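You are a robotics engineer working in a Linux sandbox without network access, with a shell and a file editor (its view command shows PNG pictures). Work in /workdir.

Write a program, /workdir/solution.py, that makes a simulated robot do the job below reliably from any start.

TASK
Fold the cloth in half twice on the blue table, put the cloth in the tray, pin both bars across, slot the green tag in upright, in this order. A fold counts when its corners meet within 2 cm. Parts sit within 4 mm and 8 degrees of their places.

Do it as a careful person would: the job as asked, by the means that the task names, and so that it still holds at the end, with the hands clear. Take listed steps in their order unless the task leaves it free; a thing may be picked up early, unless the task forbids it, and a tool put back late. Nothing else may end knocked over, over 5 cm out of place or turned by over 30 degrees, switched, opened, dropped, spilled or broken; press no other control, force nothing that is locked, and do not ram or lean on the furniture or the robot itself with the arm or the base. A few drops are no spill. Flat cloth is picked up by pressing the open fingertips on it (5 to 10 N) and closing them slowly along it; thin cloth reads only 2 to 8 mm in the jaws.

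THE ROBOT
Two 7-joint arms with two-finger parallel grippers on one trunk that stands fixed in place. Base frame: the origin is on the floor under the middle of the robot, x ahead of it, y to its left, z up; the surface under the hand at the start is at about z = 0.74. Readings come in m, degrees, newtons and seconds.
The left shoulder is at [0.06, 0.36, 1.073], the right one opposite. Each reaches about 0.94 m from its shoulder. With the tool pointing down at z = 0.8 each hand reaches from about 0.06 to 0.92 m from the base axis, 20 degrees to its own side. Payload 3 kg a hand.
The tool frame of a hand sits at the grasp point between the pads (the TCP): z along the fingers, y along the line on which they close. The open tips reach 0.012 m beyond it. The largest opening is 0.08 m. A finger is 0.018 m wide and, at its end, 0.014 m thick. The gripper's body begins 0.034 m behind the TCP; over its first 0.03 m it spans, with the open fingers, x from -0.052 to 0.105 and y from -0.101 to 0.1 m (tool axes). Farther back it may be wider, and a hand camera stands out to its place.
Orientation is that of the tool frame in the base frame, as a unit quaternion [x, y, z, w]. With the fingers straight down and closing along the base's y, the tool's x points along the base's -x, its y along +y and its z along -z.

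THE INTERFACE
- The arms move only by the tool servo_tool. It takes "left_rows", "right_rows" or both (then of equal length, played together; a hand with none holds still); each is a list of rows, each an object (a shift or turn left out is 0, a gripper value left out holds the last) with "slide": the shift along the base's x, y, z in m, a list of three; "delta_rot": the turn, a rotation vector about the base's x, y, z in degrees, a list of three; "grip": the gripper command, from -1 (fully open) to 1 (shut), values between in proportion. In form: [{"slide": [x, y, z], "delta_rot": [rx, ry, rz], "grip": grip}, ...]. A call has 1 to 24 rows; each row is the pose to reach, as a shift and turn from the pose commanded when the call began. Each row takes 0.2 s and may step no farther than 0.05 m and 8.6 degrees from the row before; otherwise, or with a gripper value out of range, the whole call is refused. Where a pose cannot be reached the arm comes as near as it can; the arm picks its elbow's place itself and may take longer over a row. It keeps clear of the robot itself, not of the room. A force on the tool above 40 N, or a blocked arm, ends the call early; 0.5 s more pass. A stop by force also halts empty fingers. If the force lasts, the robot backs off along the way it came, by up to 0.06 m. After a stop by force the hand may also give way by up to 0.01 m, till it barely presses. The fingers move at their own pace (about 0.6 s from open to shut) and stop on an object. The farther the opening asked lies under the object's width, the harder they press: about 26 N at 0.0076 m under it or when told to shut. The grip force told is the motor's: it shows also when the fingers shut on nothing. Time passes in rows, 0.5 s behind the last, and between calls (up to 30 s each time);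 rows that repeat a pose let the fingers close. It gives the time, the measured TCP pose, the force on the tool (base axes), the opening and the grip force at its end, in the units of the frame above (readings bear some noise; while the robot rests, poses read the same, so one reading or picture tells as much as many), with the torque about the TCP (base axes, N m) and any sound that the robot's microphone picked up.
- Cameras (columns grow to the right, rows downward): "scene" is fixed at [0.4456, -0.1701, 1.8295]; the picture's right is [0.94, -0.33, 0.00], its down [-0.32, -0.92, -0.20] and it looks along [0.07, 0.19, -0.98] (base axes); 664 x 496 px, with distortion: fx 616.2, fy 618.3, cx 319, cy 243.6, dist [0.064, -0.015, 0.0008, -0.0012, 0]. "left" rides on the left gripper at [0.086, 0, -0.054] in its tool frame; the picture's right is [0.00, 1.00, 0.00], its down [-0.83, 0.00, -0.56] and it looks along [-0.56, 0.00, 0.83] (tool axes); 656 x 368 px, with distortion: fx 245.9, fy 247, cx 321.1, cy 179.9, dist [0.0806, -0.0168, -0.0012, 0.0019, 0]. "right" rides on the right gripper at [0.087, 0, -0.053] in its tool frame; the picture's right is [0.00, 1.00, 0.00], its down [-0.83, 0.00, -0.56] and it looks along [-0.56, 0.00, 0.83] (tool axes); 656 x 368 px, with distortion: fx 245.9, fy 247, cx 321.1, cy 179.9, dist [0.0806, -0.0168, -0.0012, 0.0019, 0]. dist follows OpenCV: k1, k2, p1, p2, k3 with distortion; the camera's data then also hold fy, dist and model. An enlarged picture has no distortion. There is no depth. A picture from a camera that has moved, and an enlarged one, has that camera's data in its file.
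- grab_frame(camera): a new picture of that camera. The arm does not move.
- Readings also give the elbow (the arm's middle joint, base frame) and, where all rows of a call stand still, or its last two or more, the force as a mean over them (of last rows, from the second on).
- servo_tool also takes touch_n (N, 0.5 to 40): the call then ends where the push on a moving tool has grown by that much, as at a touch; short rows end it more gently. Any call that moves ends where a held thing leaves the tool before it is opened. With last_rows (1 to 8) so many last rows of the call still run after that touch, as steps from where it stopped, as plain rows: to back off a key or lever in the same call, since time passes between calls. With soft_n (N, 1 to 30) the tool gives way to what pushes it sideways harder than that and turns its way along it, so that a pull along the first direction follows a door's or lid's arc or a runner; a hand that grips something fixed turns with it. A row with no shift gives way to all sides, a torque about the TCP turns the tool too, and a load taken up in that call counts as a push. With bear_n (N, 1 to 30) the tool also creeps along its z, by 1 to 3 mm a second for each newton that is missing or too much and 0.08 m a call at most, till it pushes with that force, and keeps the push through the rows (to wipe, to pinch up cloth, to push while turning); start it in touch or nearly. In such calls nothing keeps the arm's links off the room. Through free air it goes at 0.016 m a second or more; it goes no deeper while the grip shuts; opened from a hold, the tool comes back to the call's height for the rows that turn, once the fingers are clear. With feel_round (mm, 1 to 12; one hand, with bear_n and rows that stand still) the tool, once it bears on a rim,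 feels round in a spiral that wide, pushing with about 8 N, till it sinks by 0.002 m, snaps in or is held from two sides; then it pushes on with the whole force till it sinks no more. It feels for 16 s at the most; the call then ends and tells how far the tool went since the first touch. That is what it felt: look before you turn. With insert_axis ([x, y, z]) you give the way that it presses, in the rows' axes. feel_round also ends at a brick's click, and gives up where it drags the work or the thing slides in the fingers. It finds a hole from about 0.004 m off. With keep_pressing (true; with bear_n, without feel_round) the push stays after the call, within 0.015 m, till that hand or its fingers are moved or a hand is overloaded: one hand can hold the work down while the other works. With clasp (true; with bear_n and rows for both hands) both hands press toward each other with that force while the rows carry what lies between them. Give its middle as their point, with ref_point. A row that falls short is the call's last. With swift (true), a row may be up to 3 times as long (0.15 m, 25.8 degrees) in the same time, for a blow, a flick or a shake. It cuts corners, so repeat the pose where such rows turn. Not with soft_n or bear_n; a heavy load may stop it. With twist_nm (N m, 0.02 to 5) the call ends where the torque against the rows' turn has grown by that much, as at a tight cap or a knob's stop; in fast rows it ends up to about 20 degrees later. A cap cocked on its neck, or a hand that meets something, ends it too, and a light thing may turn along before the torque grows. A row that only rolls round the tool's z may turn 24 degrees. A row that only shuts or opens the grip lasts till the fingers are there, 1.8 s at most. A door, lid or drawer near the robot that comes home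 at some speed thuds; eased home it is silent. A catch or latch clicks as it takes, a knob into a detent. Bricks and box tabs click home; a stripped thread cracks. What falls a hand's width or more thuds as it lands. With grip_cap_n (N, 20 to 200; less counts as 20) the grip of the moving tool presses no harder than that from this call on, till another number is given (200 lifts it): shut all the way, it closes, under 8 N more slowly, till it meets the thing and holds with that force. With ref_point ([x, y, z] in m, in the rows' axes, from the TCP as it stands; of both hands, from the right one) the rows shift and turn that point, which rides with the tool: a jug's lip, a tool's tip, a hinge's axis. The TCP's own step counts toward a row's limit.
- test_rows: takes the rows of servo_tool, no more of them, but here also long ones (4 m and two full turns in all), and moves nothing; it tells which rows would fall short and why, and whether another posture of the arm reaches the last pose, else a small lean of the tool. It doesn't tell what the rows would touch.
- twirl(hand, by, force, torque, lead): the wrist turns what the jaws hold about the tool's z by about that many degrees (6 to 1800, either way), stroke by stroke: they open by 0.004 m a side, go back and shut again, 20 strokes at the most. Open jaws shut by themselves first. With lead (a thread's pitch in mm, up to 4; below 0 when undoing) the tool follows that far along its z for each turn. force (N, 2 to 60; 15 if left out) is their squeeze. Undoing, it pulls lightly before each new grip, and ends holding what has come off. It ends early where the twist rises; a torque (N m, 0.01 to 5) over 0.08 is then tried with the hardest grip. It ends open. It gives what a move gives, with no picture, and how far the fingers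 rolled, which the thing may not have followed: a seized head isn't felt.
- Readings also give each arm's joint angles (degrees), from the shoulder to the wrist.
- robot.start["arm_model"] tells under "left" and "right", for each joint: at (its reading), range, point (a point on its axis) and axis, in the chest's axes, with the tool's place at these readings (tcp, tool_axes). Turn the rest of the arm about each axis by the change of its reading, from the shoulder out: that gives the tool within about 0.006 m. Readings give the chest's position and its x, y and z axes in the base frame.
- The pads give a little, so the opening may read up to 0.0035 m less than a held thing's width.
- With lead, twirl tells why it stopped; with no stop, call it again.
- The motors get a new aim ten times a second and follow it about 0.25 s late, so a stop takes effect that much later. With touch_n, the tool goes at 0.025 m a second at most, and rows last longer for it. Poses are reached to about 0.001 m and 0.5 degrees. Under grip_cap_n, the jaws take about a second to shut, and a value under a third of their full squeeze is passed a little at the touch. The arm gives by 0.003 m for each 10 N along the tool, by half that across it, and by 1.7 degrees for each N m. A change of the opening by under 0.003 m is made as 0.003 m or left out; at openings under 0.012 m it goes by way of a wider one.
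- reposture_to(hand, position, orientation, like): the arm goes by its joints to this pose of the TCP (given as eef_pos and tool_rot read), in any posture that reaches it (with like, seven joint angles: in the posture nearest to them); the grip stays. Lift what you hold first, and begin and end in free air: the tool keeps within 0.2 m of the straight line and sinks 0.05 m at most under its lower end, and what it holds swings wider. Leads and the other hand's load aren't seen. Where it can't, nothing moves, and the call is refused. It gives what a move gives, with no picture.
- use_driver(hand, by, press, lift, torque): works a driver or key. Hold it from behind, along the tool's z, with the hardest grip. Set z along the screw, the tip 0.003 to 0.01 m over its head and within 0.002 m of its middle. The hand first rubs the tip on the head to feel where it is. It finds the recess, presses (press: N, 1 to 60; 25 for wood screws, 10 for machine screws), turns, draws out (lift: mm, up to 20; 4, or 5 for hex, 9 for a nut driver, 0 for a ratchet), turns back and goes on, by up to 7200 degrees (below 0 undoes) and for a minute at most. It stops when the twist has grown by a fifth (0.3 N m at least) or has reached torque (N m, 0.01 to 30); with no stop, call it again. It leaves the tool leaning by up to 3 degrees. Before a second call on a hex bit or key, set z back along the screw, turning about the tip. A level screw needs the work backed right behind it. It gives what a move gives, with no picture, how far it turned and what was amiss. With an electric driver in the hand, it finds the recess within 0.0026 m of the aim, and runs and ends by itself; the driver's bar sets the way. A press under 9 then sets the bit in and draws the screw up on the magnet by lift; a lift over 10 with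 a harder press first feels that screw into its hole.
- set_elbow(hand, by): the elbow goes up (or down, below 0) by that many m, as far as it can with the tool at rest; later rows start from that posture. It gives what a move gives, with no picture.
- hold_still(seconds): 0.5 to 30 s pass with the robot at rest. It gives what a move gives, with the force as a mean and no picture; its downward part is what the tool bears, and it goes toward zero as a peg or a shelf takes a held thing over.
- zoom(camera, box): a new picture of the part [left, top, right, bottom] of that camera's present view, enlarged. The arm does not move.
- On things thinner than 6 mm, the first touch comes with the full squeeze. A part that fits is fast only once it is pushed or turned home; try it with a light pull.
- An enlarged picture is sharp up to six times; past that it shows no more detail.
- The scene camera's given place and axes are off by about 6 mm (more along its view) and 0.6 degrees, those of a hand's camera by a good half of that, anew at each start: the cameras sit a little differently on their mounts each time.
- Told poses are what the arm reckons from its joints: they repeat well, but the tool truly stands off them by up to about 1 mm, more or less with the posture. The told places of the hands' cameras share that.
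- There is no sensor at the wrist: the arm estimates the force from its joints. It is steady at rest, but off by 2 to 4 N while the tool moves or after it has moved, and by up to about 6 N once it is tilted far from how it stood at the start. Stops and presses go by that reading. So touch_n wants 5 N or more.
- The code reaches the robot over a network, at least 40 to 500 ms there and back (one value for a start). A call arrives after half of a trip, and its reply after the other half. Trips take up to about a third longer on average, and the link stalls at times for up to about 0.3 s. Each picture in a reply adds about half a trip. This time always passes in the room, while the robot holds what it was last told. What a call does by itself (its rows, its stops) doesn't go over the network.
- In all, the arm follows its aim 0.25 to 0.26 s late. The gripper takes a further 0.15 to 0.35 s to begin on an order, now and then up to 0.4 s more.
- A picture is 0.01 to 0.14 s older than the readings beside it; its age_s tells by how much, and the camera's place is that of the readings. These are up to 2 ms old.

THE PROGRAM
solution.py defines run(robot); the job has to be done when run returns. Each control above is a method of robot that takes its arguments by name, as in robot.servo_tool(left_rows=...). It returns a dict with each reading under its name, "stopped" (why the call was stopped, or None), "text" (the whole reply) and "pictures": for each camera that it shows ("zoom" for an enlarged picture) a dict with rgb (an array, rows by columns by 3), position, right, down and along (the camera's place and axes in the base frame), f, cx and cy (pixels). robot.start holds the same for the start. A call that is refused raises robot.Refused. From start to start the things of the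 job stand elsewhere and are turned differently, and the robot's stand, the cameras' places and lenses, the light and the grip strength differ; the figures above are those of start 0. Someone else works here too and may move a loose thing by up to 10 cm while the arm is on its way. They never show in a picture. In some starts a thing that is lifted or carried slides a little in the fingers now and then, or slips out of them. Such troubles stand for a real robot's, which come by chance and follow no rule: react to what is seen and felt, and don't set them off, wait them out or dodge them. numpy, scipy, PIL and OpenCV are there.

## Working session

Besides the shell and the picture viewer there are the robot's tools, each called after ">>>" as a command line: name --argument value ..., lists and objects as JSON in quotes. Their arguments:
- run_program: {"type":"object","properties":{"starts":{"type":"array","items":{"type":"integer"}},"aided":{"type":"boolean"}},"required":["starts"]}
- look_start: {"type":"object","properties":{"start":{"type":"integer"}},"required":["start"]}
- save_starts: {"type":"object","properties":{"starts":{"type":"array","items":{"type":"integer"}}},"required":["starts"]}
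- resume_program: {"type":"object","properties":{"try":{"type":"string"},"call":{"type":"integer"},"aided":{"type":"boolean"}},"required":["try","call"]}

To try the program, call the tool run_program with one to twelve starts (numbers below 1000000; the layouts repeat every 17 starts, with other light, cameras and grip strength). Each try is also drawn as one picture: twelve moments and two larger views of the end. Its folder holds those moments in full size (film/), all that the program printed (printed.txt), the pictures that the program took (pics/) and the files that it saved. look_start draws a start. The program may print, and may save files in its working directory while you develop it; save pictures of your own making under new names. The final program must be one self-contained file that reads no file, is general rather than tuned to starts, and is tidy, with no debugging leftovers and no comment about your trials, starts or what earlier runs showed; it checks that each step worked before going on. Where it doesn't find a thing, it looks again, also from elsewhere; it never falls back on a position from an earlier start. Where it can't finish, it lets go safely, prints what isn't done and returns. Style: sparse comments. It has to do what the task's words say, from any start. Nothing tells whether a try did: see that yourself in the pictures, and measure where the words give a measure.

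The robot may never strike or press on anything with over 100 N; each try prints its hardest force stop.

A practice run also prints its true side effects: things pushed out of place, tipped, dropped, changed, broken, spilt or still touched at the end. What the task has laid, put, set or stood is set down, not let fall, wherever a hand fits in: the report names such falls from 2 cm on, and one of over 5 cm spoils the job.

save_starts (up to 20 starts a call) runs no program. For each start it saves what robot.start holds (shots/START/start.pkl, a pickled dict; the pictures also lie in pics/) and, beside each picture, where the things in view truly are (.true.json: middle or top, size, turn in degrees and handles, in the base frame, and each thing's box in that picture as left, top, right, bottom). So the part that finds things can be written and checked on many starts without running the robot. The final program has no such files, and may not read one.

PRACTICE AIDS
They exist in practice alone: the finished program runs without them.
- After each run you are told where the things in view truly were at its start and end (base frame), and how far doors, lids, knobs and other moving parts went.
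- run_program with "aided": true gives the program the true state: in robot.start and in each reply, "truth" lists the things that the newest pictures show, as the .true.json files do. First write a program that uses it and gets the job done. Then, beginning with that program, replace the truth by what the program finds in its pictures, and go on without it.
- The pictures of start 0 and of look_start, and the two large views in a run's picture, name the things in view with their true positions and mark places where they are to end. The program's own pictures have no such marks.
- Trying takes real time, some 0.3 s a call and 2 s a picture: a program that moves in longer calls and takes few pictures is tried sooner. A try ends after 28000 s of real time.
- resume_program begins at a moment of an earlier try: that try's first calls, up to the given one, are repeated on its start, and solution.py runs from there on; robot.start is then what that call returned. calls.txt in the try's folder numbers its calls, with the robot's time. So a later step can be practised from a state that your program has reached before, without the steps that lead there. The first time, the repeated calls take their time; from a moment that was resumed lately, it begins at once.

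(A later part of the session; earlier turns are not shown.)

```bash
cd /workdir && cat src/c_find.py src/d_arms.py
```

```text
def cloth_cover(plan):
    """1 on the cloth, white and stripes alike, and 0 on the table."""
    blue, table = plan.rgb[..., 2], table_colour(plan)[2]
    white = np.percentile(blue[plan.seen], 97) if plan.seen.any() else 255
    cover = ramp(blue, 0.7 * table + 0.3 * white, 0.4 * table + 0.6 * white + 1)
    return cover * (contrast(plan.rgb, 2, 0) > -0.1)


def find_table(view):
    """The blue table's near right corner."""
    def shape(a, b):
        d = np.maximum(-a, -b) / 0.008
        return -d * np.exp(-d * d)

    plan = Plan(view, vec(0.4, -0.33, TABLE), (0.3, 0.35), 0.003)
    place, _, score = plan.match(blueness(plan.rgb), shape, 0.2, [0])
    return place if score > 0.2 else None


def find_cloth(view, near, reach, width=CLOTH[0]):
    """The middle and the turn of the cloth, lying open or as a strip of that width."""
    plan = Plan(view, level(near, TABLE + 0.002), np.array(CLOTH) / 2 + reach + 0.03, 0.003)
    cover = plan.blur(cloth_cover(plan), 0.003)
    place, yaw, score = plan.match(cover, edge_shape((width, CLOTH[1]), 0.02), 0.26, range(-30, 31, 2))
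    return (place, yaw) if score > 0.25 else None


def find_cloth_end(view, near, outward, width):
    """The middle of a short edge of the flat cloth, if it is as wide as it should be."""
    plan = Plan(view, level(near, TABLE + 0.002), (0.07, width / 2 + 0.04), 0.0005, outward)
    cover = (plan.blur(cloth_cover(plan), 0.001) > 0.5).astype(np.uint8)
    labels = cv2.connectedComponents(cv2.morphologyEx(cover, cv2.MORPH_CLOSE, np.ones((21, 21))))[1]
    cover = (labels > 0) & (labels == labels[20, plan.half[1]])
    rows, columns = np.nonzero(cv2.morphologyEx(cover.astype(np.uint8), cv2.MORPH_OPEN, np.ones((13, 13))))
    corners = []
    for side in (-1, 1):
        column = plan.half[1] + side * width / 2 / plan.step
        reach = rows + side * columns
        if not len(reach):
            return None
        tip = reach > reach.max() - 0.008 / plan.step
        corner = rows[tip].max(), side * (side * columns[tip]).max()
        if np.hypot(corner[0] - plan.half[0], corner[1] - column) > 0.05 / plan.step or not plan.seen[corner]:
            return None
        corners.append(plan.at(*corner))
    note("  end width", round(np.linalg.norm(corners[0] - corners[1]) * 1000))  # dbg
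    return (corners[0] + corners[1]) / 2 if abs(np.linalg.norm(corners[0] - corners[1]) - width) < 0.015 else None


def find_leg_tip(view, near, along):
    """Where the outermost corner of a leg that hangs over the table appears, in the level plane through `near`."""
    plan = Plan(view, near, (0.07, 0.022), 0.0004, along)
    shade = cv2.blur(tint(plan, 2, 0), (1, 3))
    table = np.maximum(median_filter(shade, (1, 25)), np.percentile(shade, 70) - 0.15)
    cloth = cv2.morphologyEx(((shade < table - 0.05) & plan.seen).astype(np.uint8), cv2.MORPH_CLOSE, np.ones((9, 7)))
    rows, columns = np.nonzero(patches(cloth, 300))
    if not len(rows) or rows.max() > len(shade) - 10:
        raise Mishap("the cloth is not seen hanging from the rod")
    return plan.at(rows.max() - 1, columns[rows > rows.max() - 0.008 / plan.step].mean())


def find_hem(view, near, along):
    """Both corners of a leg that has been laid down; each layer ends in a dark stripe with white beside it."""
    def band(image, first, last):
        return np.mean([np.roll(image, -k, 1) for k in range(first, last)], axis=0)

    plan = Plan(view, near, (0.045, 0.06), 0.0004, along, np.cross(along, Z))
    blue, light = tint(plan, 2, 1), np.log(plan.blur(plan.rgb[..., 0], 0.0004) + 4)
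    darker = np.minimum(band(light, 3, 12), band(light, 14, 32)) - band(light, -9, -3)
    bluer = band(blue, -9, -3) - np.maximum(band(blue, 3, 32) + 0.1, np.median(blue[-20:]))
    hems = patches((darker > 0.3) & (bluer > 0.07) & plan.seen, 30)
    hems[:, -32:] = False
    top = np.nonzero(hems.any(1))[0].max(initial=0)
    hems[:, np.abs(np.arange(hems.shape[1]) - np.argmax(hems[max(top - 12, 0):].any(0)) + 10) > 45] = False
    rows = np.nonzero(hems.any(1))[0][-70:]
    if len(rows) < 40:
        return None
    rise = np.gradient(light, axis=1)
    edge = median_filter([k + rise[row, k:k + 9].argmax() for row, k in zip(rows, hems[rows].argmax(1))], 5)
    edge, rows = np.interp(np.arange(rows[0], top + 1), rows, edge).astype(int), np.arange(rows[0], top + 1)
    # The upper layer's edge shows as a bright line across the stripe, or as a step in it.
    stripe = band(light, -9, -3)[rows, edge]
    marks = (stripe - median_filter(stripe, 15) + 0.1 * np.abs(np.gradient(edge)))[:-4]
    upper = marks.argmax() if marks.max() > 0.12 else len(rows) - 1
    note("  hem mark", round(marks.max(), 2))  # dbg
    return np.array([plan.at(rows[k], np.median(edge[max(k - 7, 0):max(k - 1, 1)]) - 13) for k in (len(rows) - 1, upper)])


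def find_corners(view, hem, along):
    """The folded cloth's four corners, given where the lower pair was laid.

    The top corner, white on white, is told by the first stripe that has no other one close behind it.
    """
    ahead = np.cross(along, Z)
    plan = Plan(view, hem[0] + 0.025 * ahead + 0.004 * Z, (0.04, 0.06), 0.0004, along, ahead)
    red, shade = plan.blur(plan.rgb[..., 0], 0.0005), tint(plan, 2, 0)
    bright = red > np.percentile(red, 85)
    white = patches((red > 0.8 * np.median(red[bright])) & (shade < np.median(shade[bright]) + 0.07), 400)
    if not white.any():
        return None
    inside = cv2.morphologyEx(np.pad(white, 40).astype(np.uint8), cv2.MORPH_CLOSE, np.ones((1, 31)))[40:-40, 40:-40] > 0
    count, labels = cv2.connectedComponents(patches(inside & (shade > np.median(shade[white]) + 0.2), 150).astype(np.uint8))
    ends = []
    for label in range(1, count):
        rows, columns = np.nonzero(labels == label)
        if rows.min() < 10:
            ends.append(plan.at(rows.max(), columns[rows > rows.max() - 25].mean()))
    ends.sort(key=lambda end: end @ ahead)
    tops = [end - 0.008 * ahead for end, following in zip(ends, ends[1:]) if (following - end) @ ahead > 0.0195]
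    rows, columns = np.nonzero(white)
    outermost = np.argmax(rows - columns)
    corners = np.array([*hem, plan.at(rows[outermost], columns[outermost]), *tops[:1]])[:, :2]
    global DBG; DBG = plan, white, labels, corners  # dbg
    note("REL corners", ((corners - hem[0][:2]) * 1000).round().tolist())  # dbg
    return corners if tops else None


def find_tray(view, near, reach):
    """The middle of the tray's rim and its turn: first by its grey outline, then by the rim's bright line."""
    def rim_line(a, b):
        return np.exp(-(outside(a, b, TRAY) / 0.002) ** 2) * ((np.abs(a) < 0.11) | (np.abs(b) < 0.085))

    def misfit(pose):
        points = place + vec(pose[0], pose[1], 0) + spin(Z, yaw + pose[2]).apply(rim * (1 + pose[3]))
        return 1 - map_coordinates(lines, plan.index(points), order=1)

    plan = Plan(view, level(near, RIM), np.array(TRAY) / 2 + reach + 0.02, 0.002)
    tint = contrast(plan.rgb, 2, 0) / max(contrast(table_colour(plan), 2, 0), 0.05)
    grey = (1 - ramp(tint, 0.35, 0.75)) * (1 - cloth_cover(plan))
    place, yaw, score = plan.match(grey - 0.5, edge_shape(TRAY, 0.008), 0.18, range(-36, 37, 2))
    if score < 0.14:
        return None
    s0 = score  # dbg
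    plan = Plan(view, place, np.array(TRAY) / 2 + 0.02, 0.001, heading(yaw))
    light = np.log(plan.rgb[..., 0] + plan.rgb[..., 1] + 10)
    lines = np.clip(plan.blur(light, 0.001) - plan.blur(light, 0.003), -0.1, 0.1) * 10
    place, yaw, score = plan.match(lines, rim_line, 0.145, np.arange(-2, 2.1, 0.5))
    if score < 0.25:
        return None
    t = np.linspace(-0.42, 0.42, 80)
    rim = np.concatenate([np.c_[a + 0 * t, b + 0 * t, 0 * t] for a, b in ((t, 0.5), (t, -0.5), (0.5, t), (-0.5, t))])
    rim *= (*TRAY, 0)
    pose = least_squares(misfit, np.zeros(4), x_scale=(0.001, 0.001, 0.5, 0.01)).x
    note("tray", round(s0, 2), round(score, 2), pose * (1000, 1000, 1, 100))  # dbg
    return place + vec(pose[0], pose[1], 0), yaw + pose[2]


def find_bars(view, near, reach):
    """The middles and headings of the bars that lie flat on the table."""
    plan = Plan(view, level(near, TABLE + BAR_HEIGHT), (reach + 0.13,) * 2, 0.003)
    yellow, bars = yellowness(plan.rgb), []
    for _ in range(2):
        place, yaw, score = plan.match(yellow, edge_shape(BAR, 0.012), 0.15, range(0, 180, 3))
        if score < 0.17:
            break
        yellow[gap_to(plan.points, (place, yaw), BAR) < 0.004] = 0
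        bars.append((place, yaw))
        note("bar", round(score, 2))  # dbg
    return bars


def find_hole(view, near, axis=X, across=None):
    """The middle of a bar's hole, in the plane of its top face."""
    def shape(a, b):
        r = np.hypot(a, b)
        ring, disc = (r > 0.0055) & (r < 0.009), r < 0.0045
        return ring / ring.sum() - disc / disc.sum()

    plan = Plan(view, near, (0.026, 0.02), 0.00025, axis, across)
    light = plan.rgb[..., 1] / max(np.percentile(plan.rgb[..., 1] * yellowness(plan.rgb), 85), 60)
    face = ramp(light, 0.65, 0.9) * ramp(contrast(plan.rgb, 1, 2), 0.1, 0.2)
    place, _, score = plan.match(face, shape, 0.009, [0])
    note("  hole score", round(score, 2))  # dbg
    return place if score > 0.27 else None


def refine_bar(view, middle, course):
    """A bar's middle and heading by its two holes."""
    first, second = (find_hole(view, middle + end * HOLE * heading(course), heading(course)) for end in (-1, 1))
    if first is None or second is None or abs(np.linalg.norm(second - first) - 2 * HOLE) > 0.007:
        return None
    return (first + second) / 2, bearing(second - first)


def find_rod(view, near, course):
    """The middle and heading of a bar of which only the near end shows from under the cloth."""
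    def shape(a, b):
        d = np.maximum(-a, np.abs(b) - BAR[1] / 2) / 0.006
        return -d * np.exp(-d * d) * (a < 0.07)

    plan = Plan(view, near - 0.1 * heading(course), (0.15, 0.13), 0.0015, heading(course))
    end, course, score = plan.match(yellowness(plan.rgb), shape, 0.075, range(-30, 31))
    note("  rod score", round(score, 2))  # dbg
    hole = find_hole(view, end + 0.012 * heading(course), heading(course)) if score > 0.25 else None
    return None if hole is None else (hole + HOLE * heading(course), course)


def find_sag(view, tip, ahead):
    """How far the lower edge of a rod's end face, seen from the front, lies under the given place."""
    plan = Plan(view, tip - 0.025 * Z, (0.045, 0.018), 0.0005, -Z, ahead)
    paint = (contrast(plan.rgb, 1, 2) > 0.45) & (np.abs(contrast(plan.rgb, 0, 1) - 0.12) < 0.17) & plan.seen
    rows = np.nonzero(paint.sum(1) > 0.008 / plan.step)[0]
    if len(rows) < 5:
        raise Mishap("the rod's tip is not to be seen")
    return (tip - plan.at(rows.max(), 0))[2]


def is_pinned(view, middle, course):
    """Whether both ends of a bar lie on the rim at this place, judged by its far top edge in a slanted view."""
    plan = Plan(view, level(middle, RIM + BAR_HEIGHT), (0.04, 0.15), 0.0005, heading(course - 90))
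    yellow = patches((yellowness(plan.rgb) > 0.5) & plan.seen, 2000)
    rows, columns = np.nonzero(yellow)
    if not len(rows):
        return False
    across, along = (rows - plan.half[0]) * plan.step, (columns - plan.half[1]) * plan.step
    edges = [across[np.abs(along - end * 0.09) < 0.008].max(initial=-1) - BAR[1] / 2 - 0.002 for end in (-1, 1)]
    note("REL pinned", np.round(np.array([*edges, along.min() + BAR[0] / 2, along.max() - BAR[0] / 2]) * 1000, 1))  # dbg
    return np.abs([*edges, (along.min() + along.max()) / 2]).max() < 0.005


def find_green(view, near, reach, step=0.002):
    """The outline of the largest green patch, in the level plane through `near`."""
    plan = Plan(view, near, (reach + 0.04,) * 2, step)
    green = ((plan.blur(greenness(plan.rgb), step) > 0.5) & plan.seen).astype(np.uint8)
    outlines = cv2.findContours(green, cv2.RETR_EXTERNAL, cv2.CHAIN_APPROX_NONE)[0]
    hull = max((cv2.convexHull(outline) for outline in outlines), key=cv2.contourArea, default=None)
    if hull is None or cv2.contourArea(hull) * step ** 2 < 1e-4:
        return None
    return plan.at(*hull[:, 0, ::-1].T)


def find_tag(view, near):
    """The middle and heading of the upright green tag's top edge, seen slantwise from one face."""
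    ring = find_green(view, level(near, TAG_TOP), 0.04, 0.0004)
    if ring is None:
        return None
    away, sides = unit(level(ring.mean(0) - view.eye, 0)), []
    for a, b in permutations(ring, 2):
        beyond = np.cross(Z, unit(b - a))
        if abs(np.linalg.norm(b - a) - TAG[0]) < 0.005 and beyond @ away > 0.3 and ((ring - a) @ beyond).max() < 0.002:
            sides.append((np.linalg.norm(b - a), (a + b) / 2 - 0.001 * beyond, bearing(b - a)))
    return max(sides, key=lambda side: side[0])[1:] if sides else None


def find_fallen_tag(view, near):
    """The middle of the green tag if it lies flat, and the heading of its top end, where the lettering is."""
    ring = find_green(view, level(near, TABLE + TAG_THICKNESS), 0.1, 0.001)
    if ring is None:
        return None
    centre, size, turn = cv2.minAreaRect(ring[:, :2].astype(np.float32))
    note("  fallen size", np.round(np.array(size) * 1000))  # dbg
    if np.abs(np.sort(size) - TAG).max() > 0.008:
        return None
    middle, course = level(centre, ring[0, 2]), turn + 90 * (size[1] > size[0])
    red = Plan(view, middle, (0.03, 0.02), 0.0005, heading(course)).rgb[..., 0]
    return middle, wrap(course + 180 * (red[:60].mean() > red[60:].mean()))


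class Arms:
    """Moves and cameras, in poses of the base frame."""

    def __init__(self, robot):
        self.robot, self.reading = robot, robot.start
        self.aim = {hand: self.pose(hand) for hand in HANDS}
        self.mount = {hand: np.zeros(6) for hand in HANDS}

    def pose(self, hand):
        return vec(*self.reading[hand + "_eef_pos"]), Rotation.from_quat(self.reading[hand + "_tool_rot"])

    def width(self, hand):
        return self.reading[hand + "_grip_width"]

    def holds(self, hand):
        return self.reading[hand + "_grip_force"] > 5 and self.width(hand) > 0.001

    def play(self, paths, **options):
        """Runs rows of (position, turn, width or None); True if a touch ended them."""
        first, alarms = 0, 0
        while first < len(next(iter(paths.values()))):
            rows = {hand: path[first:first + 24] for hand, path in paths.items()}
            orders = {hand + "_rows": [self.row(hand, *row) for row in rows[hand]] for hand in rows}
            self.reading = self.robot.servo_tool(**orders, **options)
            stop = self.reading["stopped"] or ("out of reach" if "out of reach" in self.reading["text"] else "")
            for hand in rows:
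                self.aim[hand] = self.pose(hand) if stop or "bear_n" in options else rows[hand][-1][:2]
            moved(self, rows, stop)  # dbg
            # Cloth that shifts in the jaws is reported as lost, though they still read its thickness.
            alarm = re.search(r"row (\d+) \((\w+) hand\): the held thing left", stop)
            if alarm and self.width(alarm[2]) > 0.001 and alarms < 4:
                first, alarms = first + int(alarm[1]) - 1, alarms + 1
            elif "as much as was asked" in stop:
                return True
            elif stop:
                raise Mishap(stop)
            else:
                first += 24
        return False

    def row(self, hand, position, turn, width):
        start, start_turn = self.aim[hand]
        row = {"slide": (position - start).tolist(),
               "delta_rot": (turn * start_turn.inv()).as_rotvec(degrees=True).tolist()}
        return row if width is None else dict(row, grip=opening(width))

    def move(self, goals, step=0.04, width=None, rest=0, **options):
        """Takes hands straight to their (position, turn), never twisting a wrist the short way past its stop."""
        legs, count = {}, 1
        for hand, (position, turn) in goals.items():
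            start, start_turn = self.aim[hand]
            yaws = wrist_yaw(hand, start_turn), wrist_yaw(hand, turn)
            tilt = spin(Z, -yaws[0]) * start_turn
            change = (spin(Z, -yaws[1]) * turn * tilt.inv()).as_rotvec(degrees=True)
            legs[hand] = (start, position - start, yaws[0], yaws[1] - yaws[0], tilt, change)
            count = max(count, np.linalg.norm(position - start) / step,
                        (abs(yaws[1] - yaws[0]) + np.linalg.norm(change)) / 8)
        shares = list(np.linspace(0, 1, int(np.ceil(count)) + 1)[1:]) + [1] * rest
        return self.play({hand: [(start + t * way, spin(Z, yaw + t * twist) * spin(change, t) * tilt, width)
                                 for t in shares]
                          for hand, (start, way, yaw, twist, tilt, change) in legs.items()}, **options)

    def go(self, hand, position, turn=None, **options):
        return self.move({hand: (position, self.aim[hand][1] if turn is None else turn)}, **options)

    def lower(self, hand, goal, step=0.005, force=9):
        """Feels its way down to the goal; False if something is in the way. A single stop may be noise."""
        for _ in range(2):
            if not self.go(hand, goal, step=step, touch_n=force) or self.aim[hand][0][2] < goal[2] + 0.003:
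                return True
        return False

    def shift(self, hands, way, **options):
        return self.move({hand: (self.aim[hand][0] + way, self.aim[hand][1]) for hand in hands}, **options)

    def trace(self, hands, offsets, step=0.012, **options):
        """Shifts hands at an even pace through a chain of offsets from where they are."""
        self.play({hand: [(self.aim[hand][0] + point, self.aim[hand][1], None) for point in walk(offsets, step)]
                   for hand in hands}, **options)

    def between(self):
        return (self.aim["left"][0] + self.aim["right"][0]) / 2

    def swing(self, hands, start, goal, angle, step=0.02, pace=4):
        """Gently carries a point of what the hands hold from start to goal, turning it about the upright."""
        angle = wrap(angle)
        count = int(np.pi / 2 * max(np.linalg.norm(goal - start) / step, abs(angle) / pace, 2))
        paths = {hand: [] for hand in hands}
        for t in [*(0.5 - 0.5 * np.cos(np.linspace(0, np.pi, count + 2)[1:])), 1, 1]:
            for hand in hands:
                position, turn = self.aim[hand]
                point = start + t * (goal - start) + spin(Z, t * angle).apply(position - start)
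                paths[hand].append((*leaning(hand, point, spin(Z, t * angle) * turn, point), None))
        self.play(paths)

    def grip(self, hands, widths, **options):
        self.play({hand: [(*self.aim[hand], width) for width in widths] for hand in hands}, **options)

    def rise(self, hand, height):
        position, turn = self.aim[hand]
        if position[2] < height - 0.005:
            self.go(hand, level(position, height), step=0.025)

    def let_go(self, *hands):
        """Sets down what the hands hold, and lifts them off it."""
        held = [hand for hand in hands if self.holds(hand)]
        drop = min((self.aim[hand][0][2] - BAR_GRIP for hand in held), default=0)
        if drop > 0.005:
            with suppress(Mishap):
                self.shift(held, -drop * Z, step=0.005, touch_n=8)
        for hand in hands:
            with suppress(Mishap):
                self.grip([hand], [np.clip(self.width(hand) + 0.012, 0.034, 0.08)] * 2)
            with suppress(Mishap):
                self.rise(hand, 0.88)

    def home(self, *hands):
        for hand in hands:
            self.rise(hand, 0.92)
        self.move({hand: (vec(0.42, SHOULDER[hand][1] * 1.4, 1.05), facing(0)) for hand in hands}, width=0.08)
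        for hand in hands:
            self.settle(hand)

    def view(self, camera, fingers=True):
        reply = self.robot.grab_frame(camera=camera)
        picture = reply["pictures"][camera]
        saw(self, camera, reply)  # dbg
        if camera == "scene":
            return View(picture)
        return View(picture, self.mount[camera], self.width(camera) if fingers else np.inf)

    def zoom(self, hand, point):
        """An enlarged view round a point, by the hand's camera."""
        position, turn = self.pose(hand)
        lens, half = self.robot.start["pictures"][hand], np.array([120, 70])
        ray = CAMERA_AXES @ (turn.inv().apply(point - position) - CAMERA)
        pixel = lens["f"] * ray[:2] / ray[2] + (lens["cx"], lens["cy"])
        pixel = np.clip(pixel, half, lens["rgb"].shape[1::-1] - half).astype(int)
        reply = self.robot.zoom(camera=hand, box=np.r_[pixel - half, pixel + half].tolist())
        saw(self, hand, reply, "z")  # dbg
        return View(reply["pictures"]["zoom"], self.mount[hand])

    def settle(self, hand, pace=360):
        """Brings the elbow back over the line from shoulder to tool, where the joints have most room."""
        position, turn = self.aim[hand]
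        joints, out = vec(*self.reading[hand + "_joint angles"]), bearing(position - SHOULDER[hand])
        change = vec(-SIDE[hand] * out, 0, 0, joints[3], 0, 45, SIDE[hand] * (wrist_yaw(hand, turn) - out)) - joints
        drift = np.abs(change[[0, 2, 4]]).max()
        for share in np.linspace(0, 1, int(np.ceil((drift - 15) / pace)) + 1)[1:] if drift > 15 else ():
            with suppress(self.robot.Refused):
                self.reading = self.robot.reposture_to(hand=hand, position=position.tolist(), orientation=turn.as_quat().tolist(),
                                                       like=(joints + share * change).tolist())
                moved(self, [hand], "settle")  # dbg

    def look(self, hand, target, yaw, pitch, distance, close=False, **options):
        """A view of the target by the hand's camera, which faces along `yaw`."""
        turn, slant = facing(yaw, pitch), np.radians(25 - pitch)
        eye = target + distance * (Z * np.cos(slant) - heading(yaw) * np.sin(slant))
        self.rise(hand, 0.88)
        self.go(hand, *leaning(hand, eye - turn.apply(CAMERA), turn, target), rest=1, **options)
        return self.zoom(hand, target) if close else self.view(hand)
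```

```bash
cd /workdir && sed -n 1,380p src/e_job.py
```

```text
class Job:
    def __init__(self, robot):
        self.arms = Arms(robot)
        self.corner = self.cloth = self.tray = self.tag = self.rod = self.leg = self.back_tip = None
        self.hem = self.rearmost = None
        self.bars = []
        self.offset = ROD_GRIP
        self.to_do = ["fold the cloth twice", "put it in the tray", "pin both bars", "slot the green tag"]

    def spot(self, x, y, z):
        """A place measured from the table's near right corner."""
        return level(self.corner + vec(x, y, 0), z)

    def attempt(self, step, *hands, tries=4):
        """Repeats a step till it works; after a mishap the hands let go and draw back."""
        for _ in range(tries):
            try:
                return step()
            except Mishap as mishap:
                trouble = mishap
                note("MISHAP", step.__name__, mishap)  # dbg
                self.arms.let_go(*hands)
                for hand in hands:
                    self.arms.settle(hand)
        raise GiveUp(trouble)

    # Finding things

    def overviews(self, middle):
        """Wide views of the table: the scene camera's first, then the hands'."""
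        arms = self.arms
        arms.home(*HANDS)
        yield arms.view("scene")
        for hand, yaw, offset in (("right", 0, -0.1), ("left", 0, 0.15), ("right", 50, 0), ("left", -50, 0)):
            view = arms.look(hand, level(middle + offset * Y, TABLE), yaw, 10, 0.48)
            arms.home(hand)
            yield view

    def survey(self):
        middle = vec(0.6, 0, TABLE)
        for view in self.overviews(middle):
            self.corner = find_table(view) if self.corner is None else self.corner
            self.cloth = self.cloth or find_cloth(view, middle - 0.1 * Y, 0.25)
            self.tray = self.tray or find_tray(view, middle + 0.2 * Y, 0.25)
            check(self, "survey")  # dbg
            if self.corner is not None and self.cloth and self.tray:
                return
        raise GiveUp("the table, the cloth and the tray were not all found")

    def calibrate(self, hand):
        """Corrects the hand's camera by three views of the open cloth; gives the last, widest one."""
        arms, side = self.arms, SIDE[hand]
        for _ in range(3):
            middle = self.cloth[0]
            end = middle + side * 0.1 * Y
            views = [arms.look(hand, end, -160 * side, 0, 0.27), arms.look(hand, end, -90 * side, 10, 0.19),
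                     arms.look(hand, middle - 0.02 * X, 0, 8, 0.42)]
            self.cloth = find_cloth(views[-1], middle, 0.12) or self.cloth
            mount = find_mount(views, *self.cloth)
            note("mount", hand, mount is not None and (np.degrees(mount[:3]), mount[3:] * 1000))  # dbg
            if mount is not None:
                arms.mount[hand] = mount
                return views[-1]
        raise GiveUp(f"the {hand} camera could not be checked on the cloth")

    def prepare(self):
        self.survey()
        self.calibrate("left")
        self.arms.home("left")
        view = self.calibrate("right")
        corner = find_table(view)
        if corner is not None and np.linalg.norm(corner - self.corner) < 0.04:
            self.corner = corner
        self.bars = find_bars(view, self.spot(0.38, 0.2, TABLE), 0.2)
        green = find_green(view, self.spot(0.35, 0.35, TAG_TOP), 0.25)
        self.tag = (self.spot(0.3, 0.35, TAG_TOP) if green is None else green.mean(0)), 90
        check(self, "survey")  # dbg

    def locate_tray(self, hand):
        for yaw, distance in ((90, 0.33), (90, 0.42), (30, 0.45)):
            for _ in range(2):
                guess = self.tray[0]
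                found = find_tray(self.arms.look(hand, guess, -SIDE[hand] * yaw, 5, distance), guess, 0.13)
                if not found:
                    break
                self.tray = found
                check(self, "tray")  # dbg
                if np.linalg.norm(found[0] - guess) < 0.03:
                    return
        raise GiveUp("the tray is not to be seen")

    def locate_bar(self, guess, yaw=0):
        """The middle and heading of the loose bar nearest to the guess, and any other one in sight."""
        views = [(guess, yaw, 0.28), (guess, yaw, 0.42), (guess, 60, 0.36),
                 (self.spot(0.25, 0.2, TABLE), 0, 0.45), (self.spot(0.25, 0.5, TABLE), 50, 0.45)]
        for target, yaw, distance in views:
            for _ in range(2):
                view = self.arms.look("right", target, yaw, 5, distance, width=0.08)
                loose = [bar for bar in find_bars(view, target, 0.2) if gap_to(bar[0], self.tray, TRAY) > 0]
                if not loose:
                    break
                nearest, *others = sorted(loose, key=lambda bar: np.linalg.norm(bar[0] - guess))
                self.bars = others or [bar for bar in self.bars if gap_to(bar[0], nearest, BAR) > 0.01]
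                bar = refine_bar(view, *nearest)
                if bar and np.linalg.norm(bar[0] - target) < 0.05 and distance < 0.3:
                    check(self, "bar", *bar)  # dbg
                    return *bar, others
                target, distance = nearest[0], 0.28
        raise GiveUp("a bar is not to be seen")

    def locate_rod(self):
        """Finds the bar that lies under the cloth by its bare end."""
        middle, course = self.rod
        self.arms.home("left")
        for yaw, distance in ((course, 0.28), (course, 0.36), (course + 40, 0.3)):
            found = find_rod(self.arms.look("right", middle, yaw, 5, distance, width=0.08), middle, course)
            if found:
                self.rod = found
                check(self, "bar", *found)  # dbg
                return
        raise GiveUp("the bar under the cloth is not to be seen")

    def locate_tag(self, hand, guess):
        """The green tag's place and heading, and whether it stands upright."""
        wide = [(self.spot(0.25, y, TAG_TOP), 0.4) for y in (0.3, 0.5)]
        for target, distance in [(guess, 0.2), (guess, 0.32), *wide]:
            for _ in range(3):
                view = self.arms.look(hand, level(target, TAG_TOP), 0, -5, distance, width=0.08)
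                green = find_green(view, level(target, TAG_TOP), 0.25)
                if green is None:
                    break
                place = green.mean(0)
                if distance < 0.3 and np.linalg.norm((place - target)[:2]) < 0.03:
                    fallen = find_fallen_tag(view, place)
                    if fallen:
                        # Only a tag that lies flat keeps its outline when seen from elsewhere.
                        again = find_fallen_tag(self.arms.look(hand, fallen[0], -50 * SIDE[hand], -5, 0.25), place)
                        fallen = fallen if again and np.linalg.norm(again[0] - fallen[0]) < 0.012 else None
                    found = fallen or find_tag(view, place)
                    note("REL tag", found, bool(fallen), [(t["centre"], t["yaw"], t["tilt"]) for t in truths("green tag")])  # dbg
                    if found:
                        return *found, not fallen
                target, distance = place, 0.2
        raise GiveUp("the green tag is not to be seen")

    def cloth_ends(self, width):
        """Brings each hand over its end of the flat cloth; gives the middles of those ends."""
        arms = self.arms
        for _ in range(4):
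            middle, yaw = self.cloth
            along = heading(yaw + 90)
            for hand in HANDS:
                arms.rise(hand, 0.85)
            arms.move({hand: (level(middle + SIDE[hand] * 0.15 * along, 0.86), opposed(hand, yaw + 90, 5))
                       for hand in HANDS}, width=0.08, rest=1)
            views = {hand: arms.view(hand) for hand in HANDS}
            ends = {hand: find_cloth_end(views[hand], middle + SIDE[hand] * CLOTH[1] / 2 * along,
                                         SIDE[hand] * along, width) for hand in HANDS}
            check(self, "ends", ends)  # dbg
            if all(end is not None for end in ends.values()):
                self.cloth = (ends["left"] + ends["right"]) / 2, bearing(ends["left"] - ends["right"]) - 90
                return ends
            arms.home("left")
            self.cloth = find_cloth(arms.look("right", middle, 0, 8, 0.42), middle, 0.15, width) or self.cloth
        raise GiveUp("the cloth does not lie as it should")

    # Handling the bars

    def choose_grip(self, middle, course, others):
        """How far short of a bar's middle the hand can reach it and has room, if anywhere."""
        along, across = heading(course), heading(course + 90)
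        for offset in (ROD_GRIP, 0.1):
            point = level(middle - offset * along, BAR_GRIP)
            tips = point + np.outer([-0.023, 0.023], across)
            room = [gap_to(self.tag[0] + np.outer([0, 0.06], X), (point - 0.027 * along, course), (0.19, 0.23)),
                    gap_to(tips, self.tray, TRAY), *(gap_to(tips, bar, BAR) for bar in others)]
            if np.min(room) > 0.008 and stretch("right", point, facing(course, BAR_PITCH)) < STRETCH:
                return offset
        return None

    def way_out(self, middle, course):
        """How far a bar has to go back along itself to be clear of the tags."""
        tip = middle + BAR[0] / 2 * heading(course) - self.tag[0]
        return min(0.24, max(tip[1] + 0.07, 0) / max(heading(course)[1], 0.5)) * (tip[0] > -0.06)

    def draw_bar(self, middle, course):
        """Slides a bar that cannot be gripped into the open, with both fingertips pressed on its end."""
        arms, along = self.arms, heading(course)
        point = level(middle - 0.095 * along, TABLE + BAR_HEIGHT)
        position, turn = leaning("right", point + 0.012 * Z, facing(wrap(course - 90, 180)), point, along, 26)
        back = -max(self.way_out(middle, course), 0.06) * along
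        nearer = -max(np.linalg.norm((point + back - SHOULDER["right"])[:2]) - 0.74, 0) * X
        self.bars.insert(0, (middle + back + nearer, course))
        arms.go("right", position + 0.08 * Z, turn, width=0.02)
        arms.go("right", position + 0.015 * Z, step=0.02)
        arms.go("right", position - 0.003 * Z, step=0.003, touch_n=6)
        arms.grip(["right"], [None] * 4, bear_n=6)
        arms.trace(["right"], [back, back + nearer], 0.008, bear_n=6)
        arms.rise("right", 0.88)

    def close_on_bar(self, point, turn, width):
        arms = self.arms
        arms.rise("right", point[2] + 0.07)
        arms.go("right", point + 0.07 * Z, turn, width=width)
        arms.go("right", point + 0.025 * Z, step=0.015)
        if not arms.lower("right", point):
            raise Mishap("the fingers met something above the bar")
        arms.grip(["right"], [0], grip_cap_n=200)
        if abs(arms.width("right") - BAR[1]) > 0.004:
            raise Mishap("the bar was missed")

    def bar_slide(self):
        """How far the held bar lies ahead of its place in the right hand, judged by its near hole."""
        position, turn = self.arms.pose("right")
        frame = turn * facing(0, BAR_PITCH).inv()
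        expected = position + frame.apply(vec(self.offset - HOLE, 0, TABLE + BAR_HEIGHT - BAR_GRIP))
        hole = find_hole(self.arms.view("right", fingers=False), expected, frame.apply(X), frame.apply(Y))
        note("in hand", None if hole is None else frame.inv().apply(hole - expected) * 1000)  # dbg
        check(self, "held", "right")  # dbg
        return np.inf if hole is None else (hole - expected) @ frame.apply(X)

    def set_bar_down(self, middle, course):
        """Carries the held bar low over the table, and lays it with its middle at the given place."""
        arms = self.arms
        position, turn = arms.aim["right"]
        point = level(middle - self.offset * heading(course), BAR_GRIP)
        self.bars.insert(0, (level(middle, TABLE + BAR_HEIGHT), course))
        turn = spin(Z, course - yaw_of(turn)) * turn
        arms.go("right", self.spot(0.16, 0.2, max(position[2], 0.86)), turn, step=0.03)
        arms.settle("right", 12)
        arms.go("right", level(point, position[2]), step=0.03)
        arms.go("right", point + 0.03 * Z, step=0.02)
        arms.lower("right", point)
        arms.grip(["right"], [0.04])
        arms.trace(["right"], [0.025 * Z, 0.06 * heading(course) + 0.105 * Z], 0.025)

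    def take_bar(self):
        """Lifts a loose bar by its near end and brings it round the tags into the open.

        Gives the slide that the camera reads for a bar that has not slid.
        """
        arms = self.arms
        for _ in range(4):
            guess = min((bar[0] for bar in self.bars), key=lambda middle: middle[0], default=self.spot(0.38, 0.2, TABLE))
            middle, course, others = self.locate_bar(guess)
            course = 70 + wrap(course - 70, 180)
            self.offset = self.choose_grip(middle, course, others)
            note("grip", self.offset, others)  # dbg
            if self.offset:
                break
            self.draw_bar(middle, course)
        else:
            raise GiveUp("a bar lies where it cannot be gripped")
        self.bars.insert(0, (middle, course))
        point = level(middle - self.offset * heading(course), BAR_GRIP)
        self.close_on_bar(point, facing(course, BAR_PITCH), 0.033)
        slide = self.bar_slide()
        if abs(slide) > 0.004:
            raise Mishap("the bar was moved")
        arms.shift(["right"], 0.04 * Z, step=0.01)
        arms.trace(["right"], [-self.way_out(middle, course) * heading(course),
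                               self.spot(0.16, 0.11, BAR_GRIP) - point], 0.025)
        self.bars.pop(0)
        return slide

    # The first fold

    def check_cloth_held(self):
        if not all(0.001 < self.arms.width(hand) < 0.012 for hand in HANDS):
            raise Mishap("the cloth is not in both hands")

    def pinch_midline(self):
        arms = self.arms
        ends, course = self.cloth_ends(CLOTH[0]), self.cloth[1] + 90
        inward = {"left": vec(-0.03, 0, 0), "right": vec(0.03, 0.002, 0)}
        arms.move({hand: (level(ends[hand] + spin(Z, course).apply(inward[hand]), TABLE + 0.022),
                          opposed(hand, course, 5)) for hand in HANDS}, step=0.025, width=0.04)
        for hand in HANDS:
            arms.shift([hand], -0.014 * Z, step=0.002, touch_n=5)
        arms.grip(HANDS, [0.04, 0.04, *np.linspace(0.04, 0, 9), 0, 0], bear_n=5, grip_cap_n=40)
        self.check_cloth_held()
        arms.shift(HANDS, 0.13 * Z, step=0.012)
        self.check_cloth_held()

    def pinch_fold(self, ends):
        """Takes the folded strip up again by its fold, sliding the fingers up to it from outside."""
        arms, yaw = self.arms, self.cloth[1]
        across, along = heading(yaw), heading(yaw + 90)
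        arms.move({hand: (level(ends[hand] - 0.056 * across - SIDE[hand] * 0.033 * along, TABLE + 0.068),
                          opposed(hand, yaw + 90, 5)) for hand in HANDS}, width=0.04)
        arms.trace(HANDS, [-0.05 * Z, 0.01 * across - 0.05 * Z], 0.01)
        arms.grip(HANDS, [0.03, 0.02, 0.01, 0], grip_cap_n=40)
        self.check_cloth_held()
        arms.trace(HANDS, [0.1 * t * across + 0.123 * (1 - (1 - t) ** 1.3) * Z for t in np.linspace(0.1, 1, 10)], 0.013)
        self.check_cloth_held()
        way = arms.aim["left"][0] - arms.aim["right"][0]
        slack = (CLOTH[1] - 0.066) * unit(way) - way
        if slack @ way > 0.002:
            arms.move({hand: (position + SIDE[hand] * 0.45 * slack, turn)
                       for hand, (position, turn) in arms.aim.items()}, step=0.01)

    def drape(self, middle, yaw):
        """Lays the cloth that hangs by its fold down as a strip, trailing the hems so that none curls."""
        arms, paths = self.arms, {}
        start = level(middle + 0.1 * heading(yaw), TABLE + 0.14)
        arms.swing(HANDS, arms.between(), start, yaw + 90 - bearing(arms.aim["left"][0] - arms.between()), pace=3)
        chain = spin(Z, yaw).apply([(0, 0, -0.012), (-0.045, 0, -0.026), (-0.08, 0, -0.037), (-0.15, 0, -0.119)])
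        for hand, (position, _) in arms.aim.items():
            paths[hand] = [(*leaning(hand, point, opposed(hand, yaw + 90, 5), point), None)
                           for point in position + walk(chain, 0.01)]
        self.cloth = middle, yaw
        arms.play(paths)
        arms.grip(HANDS, [0.04, 0.04])
        arms.shift(HANDS, 0.1 * Z, step=0.025)
        strip(self, "draped")  # dbg

    def fold_lengthwise(self):
        self.pinch_midline()
        self.drape(self.spot(0.23, 0.22, TABLE), 0)

    # The second fold

    def lay_out_rod(self):
        """Lays a bar across the table's near edge, to fold the strip over."""
        self.arms.home("left")
        self.take_bar()
        place = self.spot(0.052, 0.233, TABLE + BAR_HEIGHT)
        self.set_bar_down(place, 0)
        self.arms.settle("right")
        middle, course, _ = self.locate_bar(place - 0.02 * X)
        self.rod = middle, wrap(course, 180)
        if np.linalg.norm(middle - place) > 0.015 or abs(self.rod[1]) > 3:
            self.bars.insert(0, self.rod)
            raise Mishap("the bar does not lie where it was put")

    def drape_over_rod(self):
        """Lays the strip across the rod, a little off its middle, till it lies so."""
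        aim, bias = vec(EDGE - ROD_GRIP - CLOTH[0] / 4, -ROD_LEAD, 0), vec(0.005, 0, 0)
        for again in range(5):
            ends = self.cloth_ends(CLOTH[0] / 2)
            middle, course = self.rod
            miss = spin(Z, -course).apply(self.cloth[0] - middle) - aim
            note("REL strip miss", np.round(miss[:2] * 1000, 1), "yaw", round(self.cloth[1] - course, 1))  # dbg
            if abs(miss[0]) < 0.012 and abs(miss[1]) < 0.005 and abs(self.cloth[1] - course) < 4:
                return
            bias -= 0.5 * np.clip(miss, -0.01, 0.01) * (again > 0)
            self.pinch_fold(ends)
            self.drape(middle + spin(Z, course).apply(aim + bias), course)
            self.locate_rod()
        raise GiveUp("the strip does not come to lie right over the bar")

    def rod_axes(self):
        """The way the held rod points, and the way that the cloth is laid down across it."""
        course = yaw_of(self.arms.aim["right"][1])
        return heading(course), heading(course - 90)

    def leg_tip(self, side, length):
        """Where a leg's corners hang, if it is that long and that far ahead of the rod."""
        along, ahead = self.rod_axes()
        return self.arms.aim["right"][0] + EDGE * along + side * ahead - length * Z

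    def level_rod(self):
        """Tilts the right hand till the rod, which may have sagged in the fingers, is level."""
        arms, length = self.arms, self.offset + BAR[0] / 2
        position, (along, ahead) = arms.aim["right"][0], self.rod_axes()
        tip = position + length * along + (TABLE - BAR_GRIP) * Z
        for _ in range(4):
            sag = find_sag(arms.look("left", tip - 0.09 * Z, bearing(-along), -30, 0.24), tip, ahead)
            note("REL sag", round(sag * 1000, 1))  # dbg
            check(self, "held", "right")  # dbg
            if abs(sag) < 0.004:
                return
            arms.go("right", position, spin(ahead, np.clip(np.degrees(sag / length), -2, 8)) * arms.aim["right"][1])
        raise Mishap("the rod does not come level")

    def measure_leg(self):
        """How far the front leg hangs below the hand, by a low view and one from above."""
        arms, usual = self.arms, self.leg_tip(0.019, 0.198)
```

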